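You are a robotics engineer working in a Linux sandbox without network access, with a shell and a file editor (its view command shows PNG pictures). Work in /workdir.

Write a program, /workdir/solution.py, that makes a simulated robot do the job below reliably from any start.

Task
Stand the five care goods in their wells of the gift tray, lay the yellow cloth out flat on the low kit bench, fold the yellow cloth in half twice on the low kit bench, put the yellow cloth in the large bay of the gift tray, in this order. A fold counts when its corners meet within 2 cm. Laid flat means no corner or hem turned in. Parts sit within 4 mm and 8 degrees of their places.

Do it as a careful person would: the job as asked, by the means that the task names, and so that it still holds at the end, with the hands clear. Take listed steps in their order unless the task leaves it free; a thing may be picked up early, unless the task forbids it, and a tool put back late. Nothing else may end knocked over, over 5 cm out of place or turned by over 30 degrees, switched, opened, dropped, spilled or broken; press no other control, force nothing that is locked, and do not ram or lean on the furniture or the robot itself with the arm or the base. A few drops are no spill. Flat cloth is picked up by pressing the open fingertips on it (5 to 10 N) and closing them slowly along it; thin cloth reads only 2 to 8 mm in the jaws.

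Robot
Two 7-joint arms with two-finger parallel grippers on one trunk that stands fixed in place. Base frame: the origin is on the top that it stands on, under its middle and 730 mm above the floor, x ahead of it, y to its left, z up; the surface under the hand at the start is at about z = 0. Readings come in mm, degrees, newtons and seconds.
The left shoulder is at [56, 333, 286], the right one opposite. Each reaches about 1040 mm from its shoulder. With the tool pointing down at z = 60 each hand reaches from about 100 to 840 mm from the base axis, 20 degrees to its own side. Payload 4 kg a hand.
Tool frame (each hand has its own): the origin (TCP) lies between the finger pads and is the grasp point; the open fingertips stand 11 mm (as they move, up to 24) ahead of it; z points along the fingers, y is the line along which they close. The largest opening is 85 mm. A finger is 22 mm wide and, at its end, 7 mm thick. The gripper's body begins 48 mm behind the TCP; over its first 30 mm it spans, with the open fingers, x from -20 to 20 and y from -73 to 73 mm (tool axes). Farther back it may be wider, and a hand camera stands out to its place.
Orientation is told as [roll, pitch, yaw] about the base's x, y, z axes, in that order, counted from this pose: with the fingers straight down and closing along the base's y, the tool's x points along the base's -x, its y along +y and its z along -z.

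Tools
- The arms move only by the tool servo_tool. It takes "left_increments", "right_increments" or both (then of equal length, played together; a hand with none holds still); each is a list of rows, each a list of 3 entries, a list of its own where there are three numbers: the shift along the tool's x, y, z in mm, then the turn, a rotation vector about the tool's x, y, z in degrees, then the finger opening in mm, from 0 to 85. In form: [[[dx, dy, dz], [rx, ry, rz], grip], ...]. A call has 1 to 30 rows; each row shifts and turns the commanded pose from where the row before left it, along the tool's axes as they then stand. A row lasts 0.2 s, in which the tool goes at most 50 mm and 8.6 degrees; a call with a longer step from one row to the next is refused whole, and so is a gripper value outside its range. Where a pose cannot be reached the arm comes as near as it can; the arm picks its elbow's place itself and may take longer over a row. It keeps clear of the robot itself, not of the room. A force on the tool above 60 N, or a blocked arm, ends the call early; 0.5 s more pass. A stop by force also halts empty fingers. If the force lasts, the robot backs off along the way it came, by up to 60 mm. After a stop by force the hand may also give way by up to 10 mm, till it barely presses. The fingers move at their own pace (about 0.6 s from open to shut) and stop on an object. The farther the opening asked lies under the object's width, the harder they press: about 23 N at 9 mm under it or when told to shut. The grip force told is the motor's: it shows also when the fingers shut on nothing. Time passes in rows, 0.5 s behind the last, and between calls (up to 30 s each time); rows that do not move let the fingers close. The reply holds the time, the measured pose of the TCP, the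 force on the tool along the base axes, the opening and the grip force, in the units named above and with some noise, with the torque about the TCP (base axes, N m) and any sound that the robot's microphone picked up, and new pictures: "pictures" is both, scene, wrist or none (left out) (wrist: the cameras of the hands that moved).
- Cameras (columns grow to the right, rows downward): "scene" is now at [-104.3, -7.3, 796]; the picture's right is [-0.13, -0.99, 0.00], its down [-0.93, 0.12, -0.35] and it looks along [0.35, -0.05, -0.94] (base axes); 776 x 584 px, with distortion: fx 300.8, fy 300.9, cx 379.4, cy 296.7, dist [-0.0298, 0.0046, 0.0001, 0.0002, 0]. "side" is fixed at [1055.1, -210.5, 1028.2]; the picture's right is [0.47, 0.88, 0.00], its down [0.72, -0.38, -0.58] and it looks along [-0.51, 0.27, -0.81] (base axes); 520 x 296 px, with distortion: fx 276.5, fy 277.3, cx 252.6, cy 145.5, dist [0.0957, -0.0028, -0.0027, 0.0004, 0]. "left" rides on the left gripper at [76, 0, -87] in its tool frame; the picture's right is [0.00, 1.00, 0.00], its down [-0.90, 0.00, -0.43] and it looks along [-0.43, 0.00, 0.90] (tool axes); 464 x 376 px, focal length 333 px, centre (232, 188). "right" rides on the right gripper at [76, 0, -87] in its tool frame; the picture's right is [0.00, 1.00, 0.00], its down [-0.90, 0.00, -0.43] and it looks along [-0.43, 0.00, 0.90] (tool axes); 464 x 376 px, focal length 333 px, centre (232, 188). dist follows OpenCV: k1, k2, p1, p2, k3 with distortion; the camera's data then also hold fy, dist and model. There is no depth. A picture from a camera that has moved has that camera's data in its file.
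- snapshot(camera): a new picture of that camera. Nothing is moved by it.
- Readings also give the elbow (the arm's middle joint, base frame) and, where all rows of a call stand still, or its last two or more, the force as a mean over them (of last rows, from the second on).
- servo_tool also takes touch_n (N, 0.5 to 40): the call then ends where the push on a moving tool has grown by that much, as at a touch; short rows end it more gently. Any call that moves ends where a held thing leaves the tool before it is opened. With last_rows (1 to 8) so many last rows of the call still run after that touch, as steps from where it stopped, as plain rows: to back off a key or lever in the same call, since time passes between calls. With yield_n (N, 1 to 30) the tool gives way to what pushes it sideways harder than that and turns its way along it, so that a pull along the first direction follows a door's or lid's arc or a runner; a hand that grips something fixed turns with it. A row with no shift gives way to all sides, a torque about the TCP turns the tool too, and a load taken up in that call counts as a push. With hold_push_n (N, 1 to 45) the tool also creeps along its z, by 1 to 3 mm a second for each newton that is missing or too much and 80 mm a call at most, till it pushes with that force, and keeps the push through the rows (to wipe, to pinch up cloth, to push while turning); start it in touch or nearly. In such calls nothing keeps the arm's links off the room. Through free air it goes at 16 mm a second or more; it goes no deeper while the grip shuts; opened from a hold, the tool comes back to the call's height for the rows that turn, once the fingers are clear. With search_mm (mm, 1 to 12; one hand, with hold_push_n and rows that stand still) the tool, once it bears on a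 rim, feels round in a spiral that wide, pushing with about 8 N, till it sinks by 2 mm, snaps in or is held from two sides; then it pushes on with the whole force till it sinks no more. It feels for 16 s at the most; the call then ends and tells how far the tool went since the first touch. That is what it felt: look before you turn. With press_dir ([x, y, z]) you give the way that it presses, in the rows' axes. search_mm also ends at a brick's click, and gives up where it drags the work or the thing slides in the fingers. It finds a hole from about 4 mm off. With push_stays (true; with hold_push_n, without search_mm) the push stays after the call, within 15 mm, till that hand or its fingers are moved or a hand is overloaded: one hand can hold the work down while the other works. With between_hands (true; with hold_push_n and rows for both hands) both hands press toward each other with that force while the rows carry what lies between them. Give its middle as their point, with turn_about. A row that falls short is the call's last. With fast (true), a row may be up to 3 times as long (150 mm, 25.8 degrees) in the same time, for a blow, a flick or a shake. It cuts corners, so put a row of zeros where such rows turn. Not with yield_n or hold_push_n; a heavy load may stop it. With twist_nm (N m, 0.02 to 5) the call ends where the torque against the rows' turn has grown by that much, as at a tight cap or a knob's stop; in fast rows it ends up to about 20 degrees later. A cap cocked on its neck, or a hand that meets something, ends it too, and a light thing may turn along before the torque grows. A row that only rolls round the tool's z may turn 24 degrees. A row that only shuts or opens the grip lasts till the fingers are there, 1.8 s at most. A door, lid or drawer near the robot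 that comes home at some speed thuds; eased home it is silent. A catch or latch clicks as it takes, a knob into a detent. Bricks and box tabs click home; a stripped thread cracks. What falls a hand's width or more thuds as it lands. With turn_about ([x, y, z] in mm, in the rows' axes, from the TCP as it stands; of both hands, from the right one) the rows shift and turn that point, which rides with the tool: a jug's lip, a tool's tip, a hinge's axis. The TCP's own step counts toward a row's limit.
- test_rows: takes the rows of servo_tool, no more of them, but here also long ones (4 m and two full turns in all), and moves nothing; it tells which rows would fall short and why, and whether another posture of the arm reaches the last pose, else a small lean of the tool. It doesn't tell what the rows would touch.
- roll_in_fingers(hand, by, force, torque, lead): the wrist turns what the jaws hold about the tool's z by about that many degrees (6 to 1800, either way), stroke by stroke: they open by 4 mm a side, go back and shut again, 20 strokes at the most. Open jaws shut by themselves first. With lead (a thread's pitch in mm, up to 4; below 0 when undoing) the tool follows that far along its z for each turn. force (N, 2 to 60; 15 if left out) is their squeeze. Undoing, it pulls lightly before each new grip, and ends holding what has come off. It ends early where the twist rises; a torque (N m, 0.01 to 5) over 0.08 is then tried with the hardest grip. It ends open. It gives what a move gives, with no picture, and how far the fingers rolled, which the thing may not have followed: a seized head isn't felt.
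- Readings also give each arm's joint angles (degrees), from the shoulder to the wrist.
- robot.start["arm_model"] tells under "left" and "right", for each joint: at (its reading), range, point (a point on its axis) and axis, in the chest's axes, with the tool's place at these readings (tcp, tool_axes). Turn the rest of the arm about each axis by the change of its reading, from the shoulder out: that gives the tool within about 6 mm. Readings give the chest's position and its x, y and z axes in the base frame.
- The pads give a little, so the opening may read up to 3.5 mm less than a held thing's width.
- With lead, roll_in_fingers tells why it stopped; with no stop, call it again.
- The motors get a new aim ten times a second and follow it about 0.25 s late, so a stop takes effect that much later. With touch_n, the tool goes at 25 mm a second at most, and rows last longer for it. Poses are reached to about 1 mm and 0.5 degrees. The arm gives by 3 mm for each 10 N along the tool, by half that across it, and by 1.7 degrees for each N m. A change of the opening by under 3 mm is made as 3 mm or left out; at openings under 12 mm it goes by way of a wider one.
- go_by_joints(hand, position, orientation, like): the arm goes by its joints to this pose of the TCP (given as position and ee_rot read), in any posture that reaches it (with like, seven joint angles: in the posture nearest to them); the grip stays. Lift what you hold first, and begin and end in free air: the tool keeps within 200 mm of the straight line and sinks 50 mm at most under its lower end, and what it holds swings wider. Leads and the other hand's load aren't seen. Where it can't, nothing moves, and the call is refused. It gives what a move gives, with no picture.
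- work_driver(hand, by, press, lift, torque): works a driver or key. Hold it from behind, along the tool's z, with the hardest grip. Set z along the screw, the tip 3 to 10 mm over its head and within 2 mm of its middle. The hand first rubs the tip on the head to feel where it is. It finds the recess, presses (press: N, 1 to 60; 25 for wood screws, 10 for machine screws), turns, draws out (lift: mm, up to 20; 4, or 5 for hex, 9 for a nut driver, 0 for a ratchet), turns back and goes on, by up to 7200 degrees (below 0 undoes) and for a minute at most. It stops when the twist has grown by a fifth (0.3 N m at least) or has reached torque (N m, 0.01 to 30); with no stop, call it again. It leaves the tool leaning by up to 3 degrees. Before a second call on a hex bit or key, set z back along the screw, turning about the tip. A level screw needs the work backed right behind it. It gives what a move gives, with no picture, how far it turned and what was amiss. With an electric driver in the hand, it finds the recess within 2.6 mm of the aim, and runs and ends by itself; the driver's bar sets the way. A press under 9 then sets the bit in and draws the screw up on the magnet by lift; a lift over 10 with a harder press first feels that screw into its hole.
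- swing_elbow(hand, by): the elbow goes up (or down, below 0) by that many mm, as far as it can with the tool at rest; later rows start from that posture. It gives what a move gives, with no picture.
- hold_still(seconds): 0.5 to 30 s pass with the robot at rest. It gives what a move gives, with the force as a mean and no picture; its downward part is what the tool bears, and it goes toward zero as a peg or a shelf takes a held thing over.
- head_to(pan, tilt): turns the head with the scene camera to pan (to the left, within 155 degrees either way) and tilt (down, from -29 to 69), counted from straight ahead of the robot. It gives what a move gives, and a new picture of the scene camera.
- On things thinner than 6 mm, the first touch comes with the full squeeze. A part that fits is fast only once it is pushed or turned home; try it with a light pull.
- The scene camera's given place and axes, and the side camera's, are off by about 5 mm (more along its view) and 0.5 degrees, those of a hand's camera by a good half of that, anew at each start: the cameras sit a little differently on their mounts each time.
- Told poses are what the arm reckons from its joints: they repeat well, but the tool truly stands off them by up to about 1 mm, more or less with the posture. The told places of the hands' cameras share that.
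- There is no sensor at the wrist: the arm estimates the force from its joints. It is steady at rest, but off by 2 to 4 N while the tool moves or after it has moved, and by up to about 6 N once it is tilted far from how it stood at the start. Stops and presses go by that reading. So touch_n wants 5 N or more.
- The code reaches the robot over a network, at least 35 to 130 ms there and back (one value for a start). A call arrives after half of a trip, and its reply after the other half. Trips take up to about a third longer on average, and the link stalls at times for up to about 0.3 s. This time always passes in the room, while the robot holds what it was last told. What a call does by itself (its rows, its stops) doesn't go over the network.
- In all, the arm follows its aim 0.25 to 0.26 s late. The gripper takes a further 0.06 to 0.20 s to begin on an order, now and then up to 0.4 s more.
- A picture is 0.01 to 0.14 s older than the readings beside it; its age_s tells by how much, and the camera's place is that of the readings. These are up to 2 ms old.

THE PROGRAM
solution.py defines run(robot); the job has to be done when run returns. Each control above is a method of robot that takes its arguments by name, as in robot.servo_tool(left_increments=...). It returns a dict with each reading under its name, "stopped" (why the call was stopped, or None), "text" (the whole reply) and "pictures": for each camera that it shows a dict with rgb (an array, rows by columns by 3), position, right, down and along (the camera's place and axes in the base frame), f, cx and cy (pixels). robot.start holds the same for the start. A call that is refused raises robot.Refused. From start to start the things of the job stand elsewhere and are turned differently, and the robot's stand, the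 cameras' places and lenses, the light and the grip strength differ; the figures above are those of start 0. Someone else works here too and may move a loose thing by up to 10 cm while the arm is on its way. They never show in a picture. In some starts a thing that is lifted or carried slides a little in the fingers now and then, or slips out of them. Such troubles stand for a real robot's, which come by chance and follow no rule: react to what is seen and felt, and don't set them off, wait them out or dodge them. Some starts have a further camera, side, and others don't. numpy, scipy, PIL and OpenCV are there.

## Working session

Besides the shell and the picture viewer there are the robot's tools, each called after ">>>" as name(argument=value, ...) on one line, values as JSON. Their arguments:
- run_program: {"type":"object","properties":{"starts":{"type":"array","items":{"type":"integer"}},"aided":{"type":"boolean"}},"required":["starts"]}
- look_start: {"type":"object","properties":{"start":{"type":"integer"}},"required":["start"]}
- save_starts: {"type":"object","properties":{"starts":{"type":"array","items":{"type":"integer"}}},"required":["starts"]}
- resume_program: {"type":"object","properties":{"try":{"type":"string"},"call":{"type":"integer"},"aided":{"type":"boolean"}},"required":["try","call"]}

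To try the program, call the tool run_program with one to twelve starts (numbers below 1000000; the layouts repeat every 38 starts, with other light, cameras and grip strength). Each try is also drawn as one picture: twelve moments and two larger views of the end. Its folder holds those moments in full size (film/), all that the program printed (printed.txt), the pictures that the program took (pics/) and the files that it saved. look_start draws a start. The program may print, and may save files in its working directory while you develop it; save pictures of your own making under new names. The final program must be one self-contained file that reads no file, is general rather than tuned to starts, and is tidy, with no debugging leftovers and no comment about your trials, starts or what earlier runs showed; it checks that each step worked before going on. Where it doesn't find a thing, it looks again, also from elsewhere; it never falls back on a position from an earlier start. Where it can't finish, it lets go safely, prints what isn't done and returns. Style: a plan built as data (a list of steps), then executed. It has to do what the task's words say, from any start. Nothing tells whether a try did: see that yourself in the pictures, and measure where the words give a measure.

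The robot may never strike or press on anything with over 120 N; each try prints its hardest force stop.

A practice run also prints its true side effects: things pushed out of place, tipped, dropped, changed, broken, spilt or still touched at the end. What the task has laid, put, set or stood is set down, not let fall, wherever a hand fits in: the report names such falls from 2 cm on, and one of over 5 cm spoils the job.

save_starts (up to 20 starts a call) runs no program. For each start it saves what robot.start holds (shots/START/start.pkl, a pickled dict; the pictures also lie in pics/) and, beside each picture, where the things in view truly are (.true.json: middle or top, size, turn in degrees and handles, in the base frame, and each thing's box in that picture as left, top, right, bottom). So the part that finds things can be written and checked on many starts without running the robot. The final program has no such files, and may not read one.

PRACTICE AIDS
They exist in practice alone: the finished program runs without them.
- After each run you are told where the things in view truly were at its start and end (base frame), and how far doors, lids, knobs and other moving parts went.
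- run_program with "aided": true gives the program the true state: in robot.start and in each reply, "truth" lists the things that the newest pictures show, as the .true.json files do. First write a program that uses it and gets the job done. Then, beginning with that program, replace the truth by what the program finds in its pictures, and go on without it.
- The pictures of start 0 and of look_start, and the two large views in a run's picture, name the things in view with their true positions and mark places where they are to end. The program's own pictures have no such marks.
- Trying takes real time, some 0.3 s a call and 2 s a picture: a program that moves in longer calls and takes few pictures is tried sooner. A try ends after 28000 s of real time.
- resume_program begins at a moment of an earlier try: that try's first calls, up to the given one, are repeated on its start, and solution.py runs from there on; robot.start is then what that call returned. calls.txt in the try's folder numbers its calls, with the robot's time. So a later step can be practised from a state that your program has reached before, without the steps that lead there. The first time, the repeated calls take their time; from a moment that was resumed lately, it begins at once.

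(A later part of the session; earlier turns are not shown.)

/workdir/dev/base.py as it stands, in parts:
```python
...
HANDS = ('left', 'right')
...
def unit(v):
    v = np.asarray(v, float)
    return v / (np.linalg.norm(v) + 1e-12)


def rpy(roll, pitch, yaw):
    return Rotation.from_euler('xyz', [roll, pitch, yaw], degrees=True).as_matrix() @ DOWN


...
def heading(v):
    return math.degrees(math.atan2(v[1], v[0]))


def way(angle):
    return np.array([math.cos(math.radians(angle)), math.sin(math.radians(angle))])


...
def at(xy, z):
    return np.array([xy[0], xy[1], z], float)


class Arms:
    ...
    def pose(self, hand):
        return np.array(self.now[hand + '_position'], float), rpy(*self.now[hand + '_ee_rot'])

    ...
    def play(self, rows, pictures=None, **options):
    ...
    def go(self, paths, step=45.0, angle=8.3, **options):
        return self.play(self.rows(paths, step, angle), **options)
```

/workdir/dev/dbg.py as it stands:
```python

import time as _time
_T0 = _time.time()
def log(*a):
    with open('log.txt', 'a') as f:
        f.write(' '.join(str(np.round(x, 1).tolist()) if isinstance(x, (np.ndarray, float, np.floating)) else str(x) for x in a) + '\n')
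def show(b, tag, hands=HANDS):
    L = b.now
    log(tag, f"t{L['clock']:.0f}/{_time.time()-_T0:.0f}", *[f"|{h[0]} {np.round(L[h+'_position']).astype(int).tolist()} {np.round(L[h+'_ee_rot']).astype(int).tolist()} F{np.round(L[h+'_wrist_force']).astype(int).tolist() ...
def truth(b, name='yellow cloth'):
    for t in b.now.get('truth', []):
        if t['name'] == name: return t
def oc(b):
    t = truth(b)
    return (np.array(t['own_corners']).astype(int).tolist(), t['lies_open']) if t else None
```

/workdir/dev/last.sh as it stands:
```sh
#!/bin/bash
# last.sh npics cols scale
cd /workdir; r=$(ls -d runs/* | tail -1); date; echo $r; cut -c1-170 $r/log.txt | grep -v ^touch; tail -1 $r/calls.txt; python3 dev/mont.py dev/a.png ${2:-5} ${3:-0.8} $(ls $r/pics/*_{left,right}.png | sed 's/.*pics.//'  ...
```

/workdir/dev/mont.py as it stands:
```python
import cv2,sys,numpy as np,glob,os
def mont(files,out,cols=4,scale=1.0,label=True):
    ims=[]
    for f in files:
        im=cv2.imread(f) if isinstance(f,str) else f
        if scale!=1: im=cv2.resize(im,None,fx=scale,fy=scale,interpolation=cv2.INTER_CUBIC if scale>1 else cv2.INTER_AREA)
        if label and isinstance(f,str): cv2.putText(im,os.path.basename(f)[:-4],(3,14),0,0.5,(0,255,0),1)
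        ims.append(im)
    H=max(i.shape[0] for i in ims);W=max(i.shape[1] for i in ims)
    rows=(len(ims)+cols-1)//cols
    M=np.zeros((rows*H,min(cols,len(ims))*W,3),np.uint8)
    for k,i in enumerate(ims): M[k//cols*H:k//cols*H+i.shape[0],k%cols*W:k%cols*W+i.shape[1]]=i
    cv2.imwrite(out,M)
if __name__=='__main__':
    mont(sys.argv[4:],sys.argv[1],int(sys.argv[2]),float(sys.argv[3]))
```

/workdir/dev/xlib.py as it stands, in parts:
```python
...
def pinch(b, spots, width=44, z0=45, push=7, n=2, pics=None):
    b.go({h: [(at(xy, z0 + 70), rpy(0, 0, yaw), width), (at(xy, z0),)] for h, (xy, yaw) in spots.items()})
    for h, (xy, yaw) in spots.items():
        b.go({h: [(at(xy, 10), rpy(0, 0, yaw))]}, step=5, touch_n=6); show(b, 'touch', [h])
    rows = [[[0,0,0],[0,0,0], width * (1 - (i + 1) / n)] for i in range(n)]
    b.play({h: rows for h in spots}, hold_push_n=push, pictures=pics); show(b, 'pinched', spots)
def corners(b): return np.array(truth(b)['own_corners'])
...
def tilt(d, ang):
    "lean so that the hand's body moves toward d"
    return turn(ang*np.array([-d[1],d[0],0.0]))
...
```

>>> resume_program(try="runs/007_start17", call=25, aided=true)

```text
start 17: the program ran to its end; ended at 143 s after 19 calls; force stops 0; side effects: none; picture: runs/010_start17/film.png
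truly, at the start (base frame, mm): tin of table wax middle [409.0, 514.0, 22.0], turned 29.0 degrees; small oil bottle middle [583.0, 581.0, 42.0], turned 27.0 degrees; turned wax dauber middle [505.0, 413.0, 14.0], turned 48.0 degrees; blue filler stick middle [464.0, 598.0, 33.0], turned -136.0 degrees; red rubbing block middle [542.0, 646.0, 13.0], turned 23.0 degrees; yellow cloth middle [634.0, 384.0, 16.0], its own corners [[715.0, 446.0, 1.0], [596.0, 433.0, 1.0], [519.0, 257.0, 1.0], [715.0, 322.0, 2.0]], 37% lying open; low kit bench top [304.0, 92.0, 0.0], turned -135.0 degrees; large bay of the gift tray top [297.0, 396.0, 6.0], turned -135.0 degrees; gift tray middle [322.0, 371.0, 13.0], turned -135.0 degrees; care goods board middle [437.0, 578.0, 10.0], turned -136.0 degrees
truly, at the end (base frame, mm): tin of table wax middle [409.0, 514.0, 22.0], turned 29.0 degrees; small oil bottle middle [583.0, 581.0, 42.0], turned 27.0 degrees; turned wax dauber middle [505.0, 413.0, 14.0], turned 48.0 degrees; blue filler stick middle [464.0, 598.0, 33.0], turned -136.0 degrees; red rubbing block middle [542.0, 646.0, 13.0], turned 23.0 degrees; yellow cloth middle [459.0, -11.0, 15.0], its own corners [[408.0, -76.0, 34.0], [444.0, -95.0, 1.0], [408.0, -92.0, 6.0], [423.0, -48.0, 34.0]], 21% lying open; low kit bench top [304.0, 92.0, 0.0], turned -135.0 degrees; large bay of the gift tray top [297.0, 396.0, 6.0], turned -135.0 degrees; gift tray middle [322.0, 371.0, 13.0], turned -135.0 degrees; care goods board middle [437.0, 578.0, 10.0], turned -136.0 degrees
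```

```bash
cd /workdir; dev/last.sh 1 >/dev/stdout; r=$(ls -d runs/* | tail -1); python3 - $r <<'E'
import sys,glob,cv2; sys.path.insert(0,'dev')
from mont import mont
d=sys.argv[1]+'/pics/'
L=sorted(glob.glob(d+'*_left.png'));R=sorted(glob.glob(d+'*_right.png'));S=sorted(glob.glob(d+'*_scene.png'))
sc=lambda f:cv2.resize(cv2.imread(f)[30:312,210:558],(464,376))
mont([sc(S[-4]),R[-5],sc(S[-3]),sc(S[-2]),sc(S[-1]),R[-1]],'dev/a.png',3,1)
E
```

```text
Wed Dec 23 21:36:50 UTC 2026
runs/010_start17
pinched t99/36 |l [419, 141, 25] [0, 0, -90] F[0, 2, 7] w2.0 g8 |r [420, -111, 26] [0, 0, -90] F[-1, 0, 6] w2.4 g8 
turned t104/58 |l [567, -108, 208] [0, 0, -170] F[1, 2, -2] w2.0 g8 |r [312, -154, 209] [0, 0, -170] F[-1, 0, -2] w2.4 g8 
([[298, -166, 56], [586, -134, 56], [590, -107, 55], [303, -145, 53]], 0.1)
down t108/78 |l [530, 103, 33] [25, 0, -170] F[-2, 1, 0] w2.0 g8 |r [274, 59, 34] [25, 0, -170] F[1, 1, -1] w2.4 g8 
([[285, -82, 12], [572, -33, 5], [575, -29, 1], [287, -79, 3]], 0.48)
opened t109/82 |l [530, 104, 33] [25, 0, -170] F[-1, 0, 0] w24.1 g0 |r [274, 58, 34] [25, 0, -170] F[1, 1, -1] w24.5 g0 
([[284, -81, 12], [571, -33, 5], [575, -29, 1], [287, -79, 2]], 0.5)
{'left': (array([408.14107366,  62.62879932]), -79.86851390844103), 'right': (array([426.43547649, -39.74949342]), 100.13148609155897)}
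pinched t128/134 |l [407, 63, 25] [0, -1, -80] F[-2, 2, 7] w0.0 g18 |r [427, -40, 26] [0, 0, 100] F[0, -3, 6] w2.7 g6 
up t132/153 |l [309, 45, 206] [0, 0, -80] F[0, 6, -1] w0.0 g18 |r [328, -59, 205] [0, 0, 100] F[0, -4, -1] w2.4 g5 
([[299, -100, 60], [364, -85, 62], [330, -106, 42], [302, -71, 56]], 0.13)
down t137/178 |l [517, 84, 40] [-25, 0, -79] F[0, 4, -1] w0.0 g19 |r [540, -20, 37] [25, 0, 100] F[0, -5, 0] w2.4 g5 
([[410, -75, 37], [444, -93, 1], [412, -95, 14], [426, -48, 36]], 0.21)
opened t138/181 |l [517, 84, 40] [-25, 0, -79] F[0, 4, -2] w25.8 g0 |r [540, -20, 37] [25, 0, 100] F[0, -5, -1] w26.5 g0 
([[408, -76, 34], [444, -95, 1], [408, -92, 6], [423, -48, 34]], 0.21)
44 142.5 s servo_tool
```

View /workdir/dev/a.png

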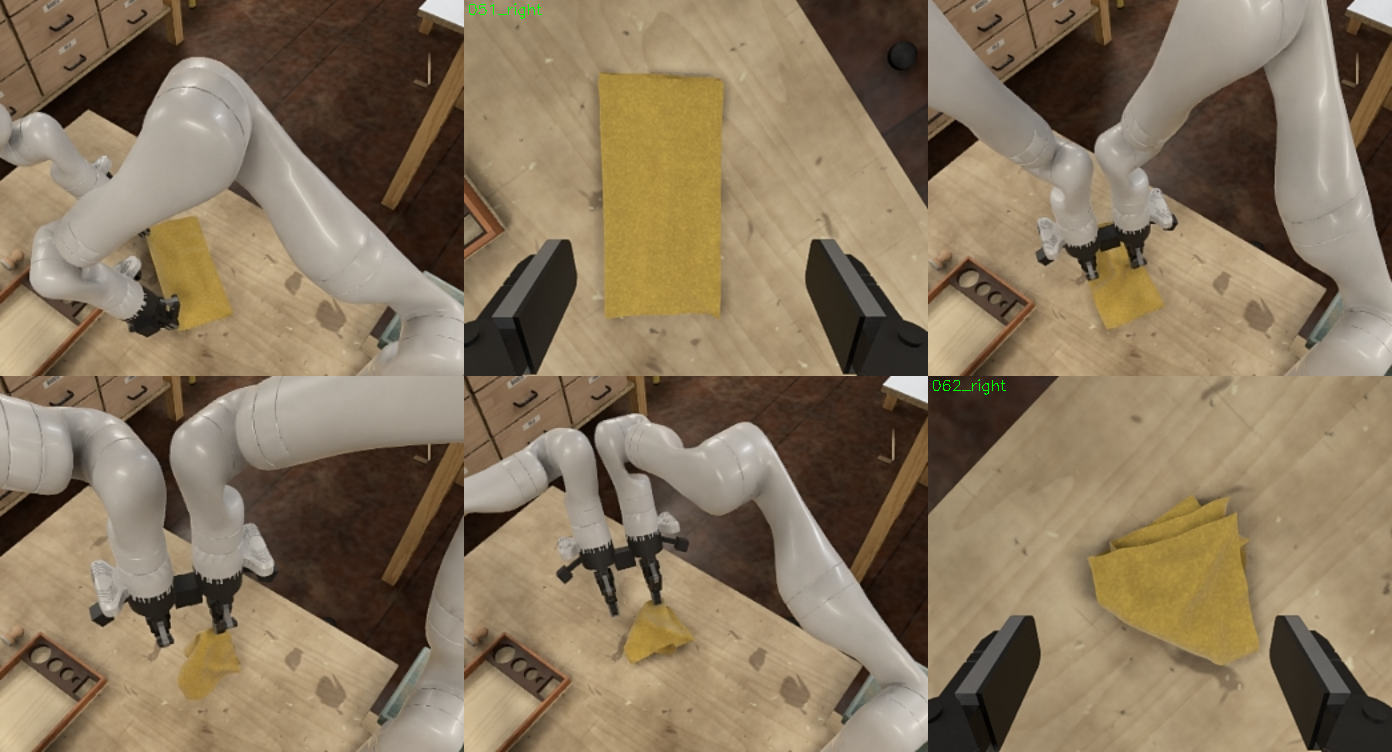

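```bash
cd /workdir
sed -n 32,40p runs/010_start17/calls.txt
cat >> dev/xlib.py <<'E'
def solo(b,h,pts,yaw,**k):
    st=[]
    for c,z,t in pts:
        R=rpy(0,0,yaw)
        if t is not None and np.linalg.norm(t)>0: R=tilt(unit(t),np.linalg.norm(t))@R
        st.append((at(c,z)-24*R[:,2],R))
    b.go({h:st},**k)
E
cat > dev/x2.py <<'E'

def run(robot):
    b = Arms(robot); b.grip={'left':24,'right':85}
    C=corners(b); m=C[:,:2].mean(0); e=C[np.argmax(C[:,0]),:2]-C[np.argmin(C[:,0]),:2]; a=heading(e)+90; n=way(a)
    b.go({'right':[([450,-260,150],rpy(0,-20,-270),85)]})
    c=m+n*72
    pinch(b,{'left':(c,a-180)},width=50,push=9,pics='wrist')
    d=way(a-90)
    solo(b,'left',[(c,60,None),(c,185,None),(c-d*100,185,None)],a-180,step=20); show(b,'up'); log(oc(b))
    b.go({'right':[(None,None)]},pictures='both')
    c=c-d*100
    solo(b,'left',[(c+d*s,z,d*t) for s,z,t in [(20,150,0),(60,120,5),(170,32,20),(205,15,25)]],a-180,step=20,pictures='both'); show(b,'down'); log(oc(b))
    b.play({'left':[[[0,0,0],[0,0,0],26]]}); show(b,'opened')
    b.go({h:[(b.pose(h)[0]-60*b.pose(h)[1][:,2],)] for h in ['left']})
    b.go({'left':[([460,60,200],rpy(0,20,-90),85)]},pictures='wrist'); log(oc(b))
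    C=corners(b); k=C[:,:2].mean(0); s=k+d*128+n*70
    pinch(b,{'left':(s,a-180)},width=50,push=9,pics='wrist')
    solo(b,'left',[(s-d*15,60,None),(s-d*70,200,None)],a-180,step=20); show(b,'up'); log(oc(b))
    b.go({'right':[(None,None)]},pictures='both')
    bay=np.array([297,396.]); d=way(-45)
    solo(b,'left',[(bay-d*70,200,None)],-135,step=25); show(b,'over'); log(oc(b))
    solo(b,'left',[(bay+d*s,z,d*t) for s,z,t in [(-70,150,0),(-35,120,5),(45,45,15),(70,24,20)]],-135,step=20,pictures='both'); show(b,'down'); log(oc(b))
    b.play({'left':[[[0,0,0],[0,0,0],26]]}); show(b,'opened')
    b.go({h:[(b.pose(h)[0]-60*b.pose(h)[1][:,2],)] for h in ['left']})
    b.go({'left':[([330,360,220],rpy(0,10,-135),85)]},pictures='wrist'); log(oc(b))
E
cat dev/base.py dev/dbg.py dev/xlib.py dev/x2.py > solution.py
```

```text
32 108.9 s servo_tool
33 110.0 s servo_tool
34 112.7 s servo_tool
35 115.0 s servo_tool
36 118.3 s servo_tool
37 119.6 s servo_tool
38 121.3 s servo_tool
39 127.7 s servo_tool
40 131.5 s servo_tool
```

>>> resume_program(try="runs/010_start17", call=35, aided=true)

```text
start 17: the program ran to its end; ended at 163 s after 20 calls; force stops 0; side effects: none; picture: runs/011_start17/film.png
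truly, at the start (base frame, mm): tin of table wax middle [409.0, 514.0, 22.0], turned 29.0 degrees; small oil bottle middle [583.0, 581.0, 42.0], turned 27.0 degrees; turned wax dauber middle [505.0, 413.0, 14.0], turned 48.0 degrees; blue filler stick middle [464.0, 598.0, 33.0], turned -136.0 degrees; red rubbing block middle [542.0, 646.0, 13.0], turned 23.0 degrees; yellow cloth middle [634.0, 384.0, 16.0], its own corners [[715.0, 446.0, 1.0], [596.0, 433.0, 1.0], [519.0, 257.0, 1.0], [715.0, 322.0, 2.0]], 37% lying open; low kit bench top [304.0, 92.0, 0.0], turned -135.0 degrees; large bay of the gift tray top [297.0, 396.0, 6.0], turned -135.0 degrees; gift tray middle [322.0, 371.0, 13.0], turned -135.0 degrees; care goods board middle [437.0, 578.0, 10.0], turned -136.0 degrees
truly, at the end (base frame, mm): tin of table wax middle [409.0, 514.0, 22.0], turned 29.0 degrees; small oil bottle middle [583.0, 581.0, 42.0], turned 27.0 degrees; turned wax dauber middle [505.0, 413.0, 14.0], turned 48.0 degrees; blue filler stick middle [464.0, 598.0, 33.0], turned -136.0 degrees; red rubbing block middle [542.0, 646.0, 13.0], turned 23.0 degrees; yellow cloth middle [302.0, 373.0, 16.0], its own corners [[196.0, 378.0, 13.0], [245.0, 378.0, 7.0], [220.0, 401.0, 7.0], [223.0, 388.0, 7.0]], 25% lying open; low kit bench top [304.0, 92.0, 0.0], turned -135.0 degrees; large bay of the gift tray top [297.0, 396.0, 6.0], turned -135.0 degrees; gift tray middle [322.0, 371.0, 13.0], turned -135.0 degrees; care goods board middle [437.0, 578.0, 10.0], turned -136.0 degrees
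```

```bash
cd /workdir; dev/last.sh 10 5 0.8
```

```text
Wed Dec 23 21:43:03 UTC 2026
runs/011_start17
pinched t126/127 |l [418, 14, 25] [0, 0, -80] F[1, 2, 10] w2.4 g18 
up t129/144 |l [316, -1, 205] [0, 0, -80] F[1, 1, -1] w2.4 g18 |r [450, -258, 150] [0, -20, 90] F[-2, 2, -2] w84.7 g0 
([[288, -62, 45], [355, -16, 46], [340, -20, 31], [308, -51, 39]], 0.13)
down t134/172 |l [530, 36, 37] [-25, 0, -80] F[-2, 0, -1] w2.4 g18 |r [450, -258, 150] [0, -20, 90] F[-2, 2, -2] w84.7 g0 
([[398, -53, 6], [421, -3, 1], [410, -28, 1], [409, -26, 1]], 0.25)
opened t135/176 |l [530, 36, 37] [-25, 0, -80] F[-2, 0, -1] w26.5 g0 |r [450, -258, 150] [0, -20, 90] F[-2, 2, -2] w84.7 g0 
([[397, -53, 6], [421, -3, 1], [410, -28, 1], [409, -26, 1]], 0.26)
pinched t148/229 |l [524, 62, 26] [0, 0, -80] F[-1, 2, 9] w6.8 g6 
up t150/244 |l [452, 51, 218] [0, 1, -80] F[0, 2, -2] w2.7 g24 |r [450, -258, 150] [0, -20, 90] F[-2, 2, -2] w84.7 g0 
([[387, -7, 69], [485, 10, 66], [449, -4, 50], [438, -6, 71]], 0.1)
over t155/266 |l [246, 445, 224] [0, 0, -135] F[1, -1, -1] w2.7 g24 |r [450, -258, 150] [0, -20, 90] F[-2, 2, -2] w84.7 g0 
([[173, 488, 76], [218, 400, 71], [199, 422, 53], [188, 436, 77]], 0.1)
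down t159/285 |l [353, 340, 46] [-20, 0, -135] F[0, 1, 0] w2.7 g24 |r [450, -258, 150] [0, -20, 90] F[-2, 2, -2] w84.7 g0 
([[196, 377, 15], [245, 378, 7], [221, 401, 7], [224, 388, 7]], 0.24)
opened t160/289 |l [353, 340, 46] [-20, 0, -135] F[0, 1, 0] w25.8 g0 |r [450, -258, 150] [0, -20, 90] F[-2, 2, -2] w84.7 g0 
([[196, 378, 13], [245, 378, 7], [220, 401, 7], [223, 388, 7]], 0.25)
55 162.7 s servo_tool
```

View /workdir/dev/a.png

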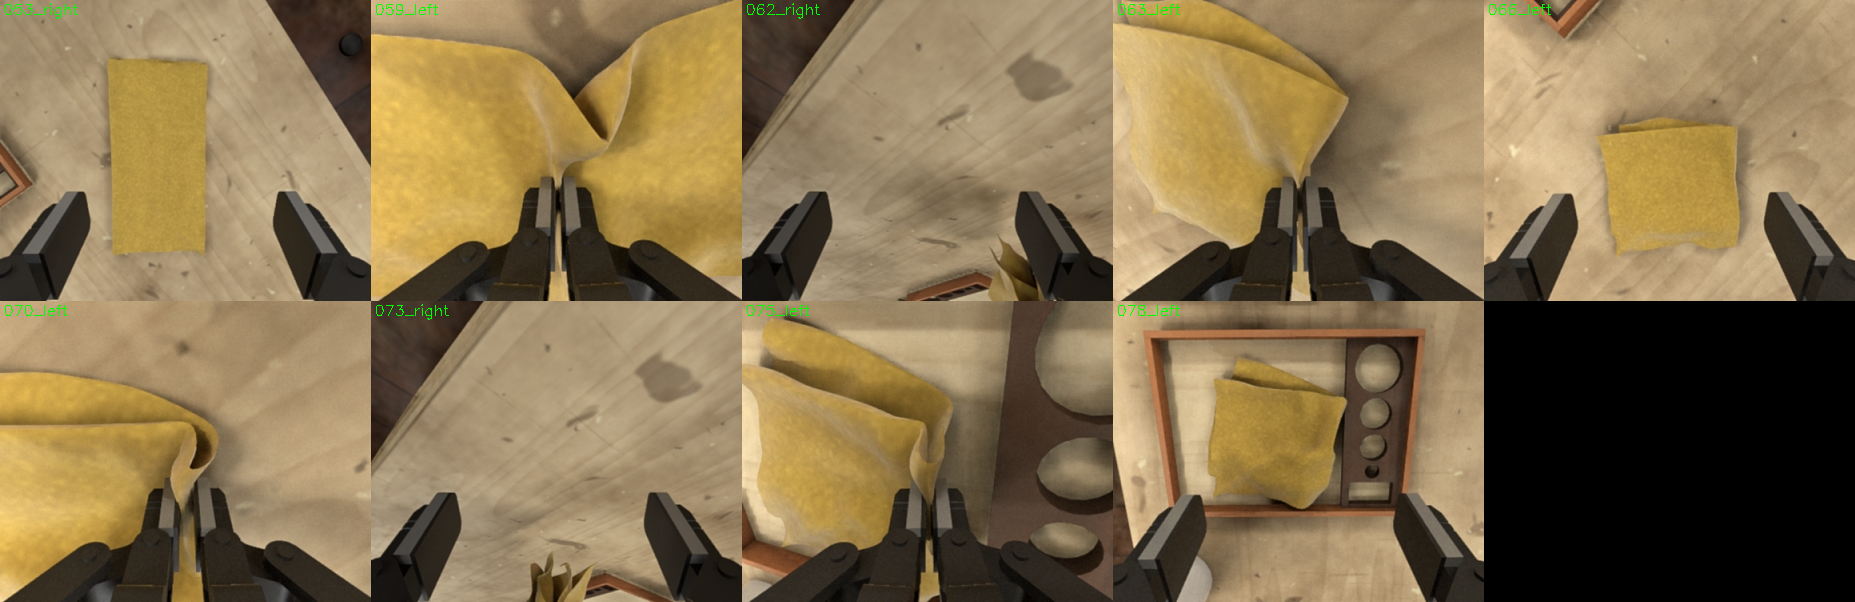

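```bash
cd /workdir
cat >> dev/xlib.py <<'E'
def pinchR(b, spots, width=44, z0=40, push=7, n=2, pics=None):
    "spots: hand -> (tip xy, R)"
    tcp=lambda xy,z,R: at(xy,z)-23*R[:,2]
    b.go({h: [(tcp(xy,z0+60,R), R, width), (tcp(xy,z0-20,R),)] for h, (xy, R) in spots.items()})
    for h, (xy, R) in spots.items():
        b.go({h: [(tcp(xy,-12,R), R)]}, step=5, touch_n=6); show(b, 'touch', [h])
    rows = [[[0,0,0],[0,0,0], width * (1 - (i + 1) / n)] for i in range(n)]
    b.play({h: rows for h in spots}, hold_push_n=push, pictures=pics); show(b, 'pinched', spots)
def pair2(b, pts, gap, yaws0, splay, **k):
    paths={}
    for h,s in zip(HANDS,(1,-1)):
        st=[]
        for c,a,z,t in pts:
            R=tilt(s*way(a),splay)@rpy(0,0,a+yaws0[h])
            if t is not None and np.linalg.norm(t)>0: R=tilt(unit(t),np.linalg.norm(t))@R
            st.append((at(np.array(c)+s*gap/2*way(a),z)-24*R[:,2],R))
        paths[h]=st
    b.go(paths,**k)
E
cat > dev/x2.py <<'E'

def run(robot):
    b = Arms(robot); b.grip={'left':24,'right':85}
    C=corners(b); m=C[:,:2].mean(0); e=C[np.argmax(C[:,0]),:2]-C[np.argmin(C[:,0]),:2]; a=heading(e)+90; n=way(a)
    b.go({'right':[([450,-200,150],rpy(0,0,a),85)]})
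    gap=113; c=m+n*(14+gap/2); Y={'left':-180,'right':0}
    sp={h:(c+s*gap/2*n,tilt(s*n,4)@rpy(0,0,a+Y[h])) for h,s in zip(HANDS,(1,-1))}
    pinchR(b,sp,width=50,push=9,pics='wrist')
    d=way(a-90); gap+=3
    pair2(b,[(c,a,60,None),(c,a,185,None),(c-d*100,a,185,None)],gap,Y,4,step=20,pictures='both'); show(b,'up'); log(oc(b))
    c=c-d*100
    pair2(b,[(c+d*s,a,z,d*t) for s,z,t in [(20,150,0),(60,120,5),(170,32,20),(205,15,25)]],gap,Y,4,step=20,pictures='wrist'); show(b,'down'); log(oc(b))
    b.play({h:[[[0,0,0],[0,0,0],26]] for h in HANDS}); show(b,'opened')
    b.go({h:[(b.pose(h)[0]-60*b.pose(h)[1][:,2],)] for h in HANDS})
    b.go({'left':[([460,60,200],rpy(0,20,-90),85)],'right':[([420,-260,200],rpy(0,0,90),85)]},pictures='wrist'); log(oc(b))
E
cat dev/base.py dev/dbg.py dev/xlib.py dev/x2.py > solution.py
```

```text
(no output)
```

>>> resume_program(try="runs/010_start17", call=35, aided=true)

```text
start 17: the program ran to its end; ended at 145 s after 10 calls; force stops 0; side effects: none; picture: runs/012_start17/film.png
truly, at the start (base frame, mm): tin of table wax middle [409.0, 514.0, 22.0], turned 29.0 degrees; small oil bottle middle [583.0, 581.0, 42.0], turned 27.0 degrees; turned wax dauber middle [505.0, 413.0, 14.0], turned 48.0 degrees; blue filler stick middle [464.0, 598.0, 33.0], turned -136.0 degrees; red rubbing block middle [542.0, 646.0, 13.0], turned 23.0 degrees; yellow cloth middle [634.0, 384.0, 16.0], its own corners [[715.0, 446.0, 1.0], [596.0, 433.0, 1.0], [519.0, 257.0, 1.0], [715.0, 322.0, 2.0]], 37% lying open; low kit bench top [304.0, 92.0, 0.0], turned -135.0 degrees; large bay of the gift tray top [297.0, 396.0, 6.0], turned -135.0 degrees; gift tray middle [322.0, 371.0, 13.0], turned -135.0 degrees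; care goods board middle [437.0, 578.0, 10.0], turned -136.0 degrees
truly, at the end (base frame, mm): tin of table wax middle [409.0, 514.0, 22.0], turned 29.0 degrees; small oil bottle middle [583.0, 581.0, 42.0], turned 27.0 degrees; turned wax dauber middle [505.0, 413.0, 14.0], turned 48.0 degrees; blue filler stick middle [464.0, 598.0, 33.0], turned -136.0 degrees; red rubbing block middle [542.0, 646.0, 13.0], turned 23.0 degrees; yellow cloth middle [463.0, 31.0, 4.0], its own corners [[400.0, -42.0, 13.0], [411.0, -49.0, 1.0], [401.0, -52.0, 4.0], [395.0, -39.0, 4.0]], 27% lying open; low kit bench top [304.0, 92.0, 0.0], turned -135.0 degrees; large bay of the gift tray top [297.0, 396.0, 6.0], turned -135.0 degrees; gift tray middle [322.0, 371.0, 13.0], turned -135.0 degrees
```

```bash
cd /workdir; dev/last.sh 8 4 0.85
```

```text
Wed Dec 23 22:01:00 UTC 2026
runs/012_start17
pinched t132/54 |l [407, 70, 26] [0, -4, -80] F[-1, -2, 9] w6.5 g19 |r [430, -41, 26] [0, -4, 100] F[0, -2, 10] w6.5 g4 
up t135/76 |l [307, 55, 204] [0, -4, -80] F[2, 0, -1] w2.7 g10 |r [328, -63, 204] [1, -4, 100] F[-2, 1, -2] w3.1 g24 
([[320, -57, 46], [353, -58, 50], [343, -63, 43], [331, -51, 41]], 0.09)
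down t139/98 |l [520, 94, 38] [-25, -4, -78] F[-2, -2, 1] w2.7 g10 |r [541, -25, 37] [25, -4, 98] F[0, 0, -1] w3.1 g24 
([[399, -42, 12], [411, -49, 1], [401, -52, 4], [394, -40, 4]], 0.25)
opened t140/105 |l [520, 94, 36] [-25, -4, -78] F[-1, -1, -1] w25.5 g0 |r [541, -25, 37] [25, -4, 98] F[0, 0, -1] w25.8 g0 
([[400, -42, 13], [411, -49, 1], [401, -52, 4], [395, -39, 4]], 0.27)
45 145.0 s servo_tool
```

View /workdir/dev/a.png

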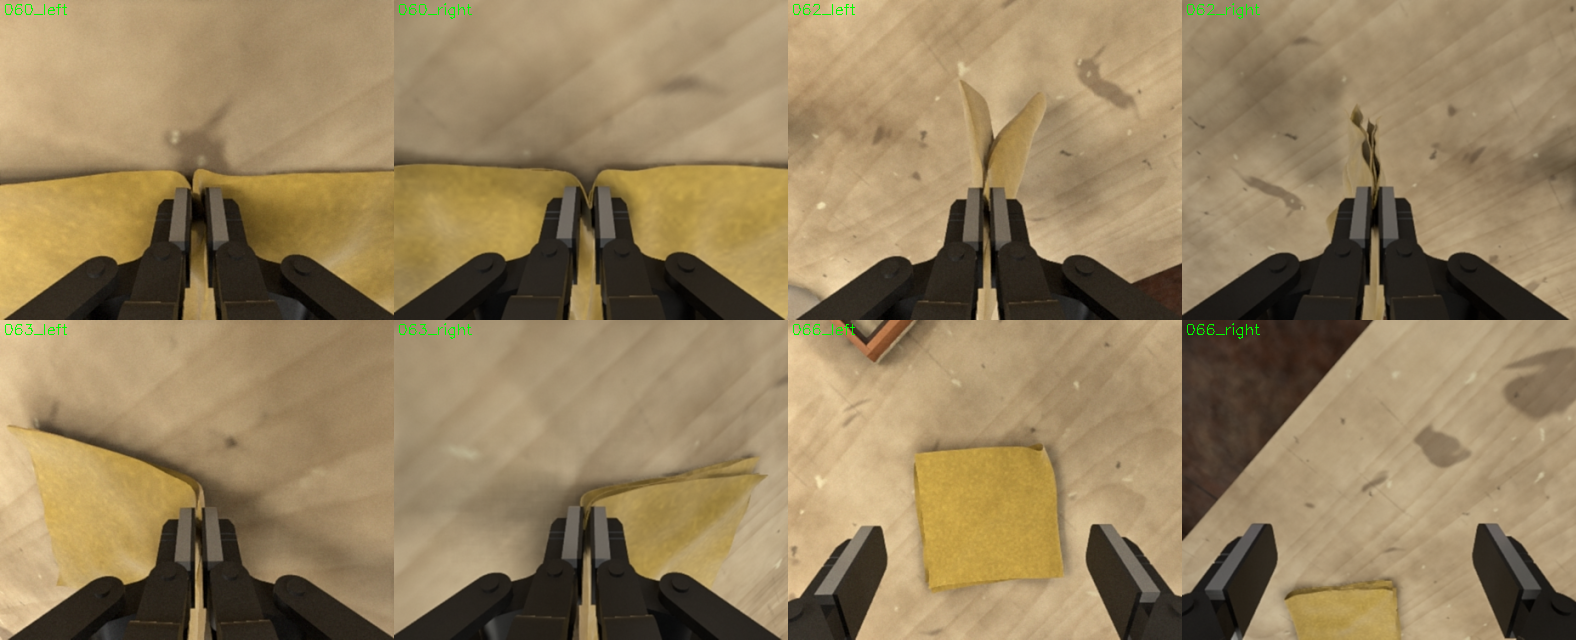

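```bash
cd /workdir
grep -h "touch\|pinched" runs/012_start17/log.txt runs/010_start17/log.txt | cut -c1-130
cat > dev/x2.py <<'E'

def run(robot):
    b = Arms(robot); b.grip={'left':85,'right':85}
    C=corners(b); k=C[:,:2].mean(0); a=100; d=way(a-90); n=way(a); s=k+d*30+n*60
    pinchR(b,{'left':(s,rpy(0,0,a-180))},width=44,push=9,pics='wrist')
    solo(b,'left',[(s+d*15,60,None),(s+d*70,200,None)],a-180,step=20); show(b,'up',['left']); log(oc(b))
    b.go({'right':[([430,-220,170],rpy(0,-50,90))]},pictures='both')
    bay=np.array([297,396.]); e=way(45); yaw=a-180+(45-(a+90)); o=bay+way(-45)*-10*-1*-1
    solo(b,'left',[(bay-e*70,200,None)],yaw,step=25); show(b,'over',['left']); log(oc(b))
    solo(b,'left',[(bay+e*s,z,e*t) for s,z,t in [(-70,150,0),(-40,120,0),(30,45,0),(52,18,0)]],yaw,step=20,pictures='wrist'); show(b,'down',['left']); log(oc(b))
    b.play({'left':[[[0,0,0],[0,0,0],30]]}); show(b,'opened',['left'])
    b.go({h:[(b.pose(h)[0]-60*b.pose(h)[1][:,2],)] for h in ['left']})
    b.go({'left':[([330,360,220],rpy(0,10,-225),85)]},pictures='wrist'); log(oc(b))
E
cat dev/base.py dev/dbg.py dev/xlib.py dev/x2.py > solution.py
```

```text
touch t123/14 |l [406, 71, 22] [0, -4, -80] F[-1, 0, 2] w50.3 g0 stopped in row 7 (left hand): the force on the tool changed 
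touch t125/21 |r [428, -43, 23] [0, -4, 100] F[-1, -2, -2] w50.0 g0 stopped in row 7 (right hand): the force on the tool changed
pinched t132/54 |l [407, 70, 26] [0, -4, -80] F[-1, -2, 9] w6.5 g19 |r [430, -41, 26] [0, -4, 100] F[0, -2, 10] w6.5 g4 
touch t91/13 |l [419, 141, 24] [0, 0, -90] F[0, 0, 1] w40.1 g0 stopped in row 7 (left hand): the force on the tool changed 
touch t93/17 |r [418, -112, 24] [0, 0, -90] F[-1, 0, -1] w40.8 g0 stopped in row 7 (right hand): the force on the tool changed
pinched t99/36 |l [419, 141, 25] [0, 0, -90] F[0, 2, 7] w2.0 g8 |r [420, -111, 26] [0, 0, -90] F[-1, 0, 6] w2.4 g8 
touch t120/95 |l [407, 63, 41] [0, 0, -80] F[0, 1, -2] w40.1 g0 stopped in row 3 (left hand): the force on the tool changed 
touch t121/99 |r [427, -41, 25] [0, 0, 100] F[2, -3, 0] w40.5 g1 stopped in row 6 (right hand): the force on the tool changed
pinched t128/134 |l [407, 63, 25] [0, -1, -80] F[-2, 2, 7] w0.0 g18 |r [427, -40, 26] [0, 0, 100] F[0, -3, 6] w2.7 g6 
```

>>> resume_program(try="runs/012_start17", call=45, aided=true)

```text
start 17: the program ran to its end; ended at 172 s after 10 calls; force stops 0; side effects: none; picture: runs/013_start17/film.png
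truly, at the start (base frame, mm): tin of table wax middle [409.0, 514.0, 22.0], turned 29.0 degrees; small oil bottle middle [583.0, 581.0, 42.0], turned 27.0 degrees; turned wax dauber middle [505.0, 413.0, 14.0], turned 48.0 degrees; blue filler stick middle [464.0, 598.0, 33.0], turned -136.0 degrees; red rubbing block middle [542.0, 646.0, 13.0], turned 23.0 degrees; yellow cloth middle [634.0, 384.0, 16.0], its own corners [[715.0, 446.0, 1.0], [596.0, 433.0, 1.0], [519.0, 257.0, 1.0], [715.0, 322.0, 2.0]], 37% lying open; low kit bench top [304.0, 92.0, 0.0], turned -135.0 degrees; large bay of the gift tray top [297.0, 396.0, 6.0], turned -135.0 degrees; gift tray middle [322.0, 371.0, 13.0], turned -135.0 degrees; care goods board middle [437.0, 578.0, 10.0], turned -136.0 degrees
truly, at the end (base frame, mm): tin of table wax middle [409.0, 514.0, 22.0], turned 29.0 degrees; small oil bottle middle [583.0, 581.0, 42.0], turned 27.0 degrees; turned wax dauber middle [505.0, 413.0, 14.0], turned 48.0 degrees; blue filler stick middle [464.0, 598.0, 33.0], turned -136.0 degrees; red rubbing block middle [542.0, 646.0, 13.0], turned 23.0 degrees; yellow cloth middle [271.0, 319.0, 18.0], its own corners [[337.0, 479.0, 7.0], [165.0, 255.0, 1.0], [180.0, 211.0, 4.0], [195.0, 331.0, 1.0]], 35% lying open; low kit bench top [304.0, 92.0, 0.0], turned -135.0 degrees; large bay of the gift tray top [297.0, 396.0, 6.0], turned -135.0 degrees; gift tray middle [322.0, 371.0, 13.0], turned -135.0 degrees; care goods board middle [437.0, 578.0, 10.0], turned -136.0 degrees
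```

```bash
cd /workdir; dev/last.sh 4 4 0.9
```

```text
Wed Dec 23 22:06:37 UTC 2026
runs/013_start17
pinched t155/138 |l [421, 17, 26] [0, 0, -80] F[-3, -1, 10] w7.1 g6 
up t158/151 |l [490, 32, 219] [0, 0, -80] F[-1, 0, -2] w2.0 g23 
([[457, -5, 184], [415, -48, 1], [404, -49, 7], [464, -39, 21]], 0.19)
over t165/187 |l [248, 347, 224] [0, 0, 135] F[-1, 1, -2] w2.0 g24 
([[254, 391, 187], [172, 229, 1], [197, 191, 1], [200, 336, 10]], 0.24)
down t169/211 |l [335, 432, 43] [0, 0, 135] F[0, 1, 1] w2.0 g24 
([[348, 474, 7], [165, 256, 1], [180, 211, 4], [191, 328, 4]], 0.34)
opened t170/217 |l [335, 432, 43] [0, 0, 135] F[0, 1, 0] w29.9 g0 
([[337, 479, 7], [165, 255, 1], [180, 211, 4], [195, 331, 1]], 0.35)
55 172.4 s servo_tool
```

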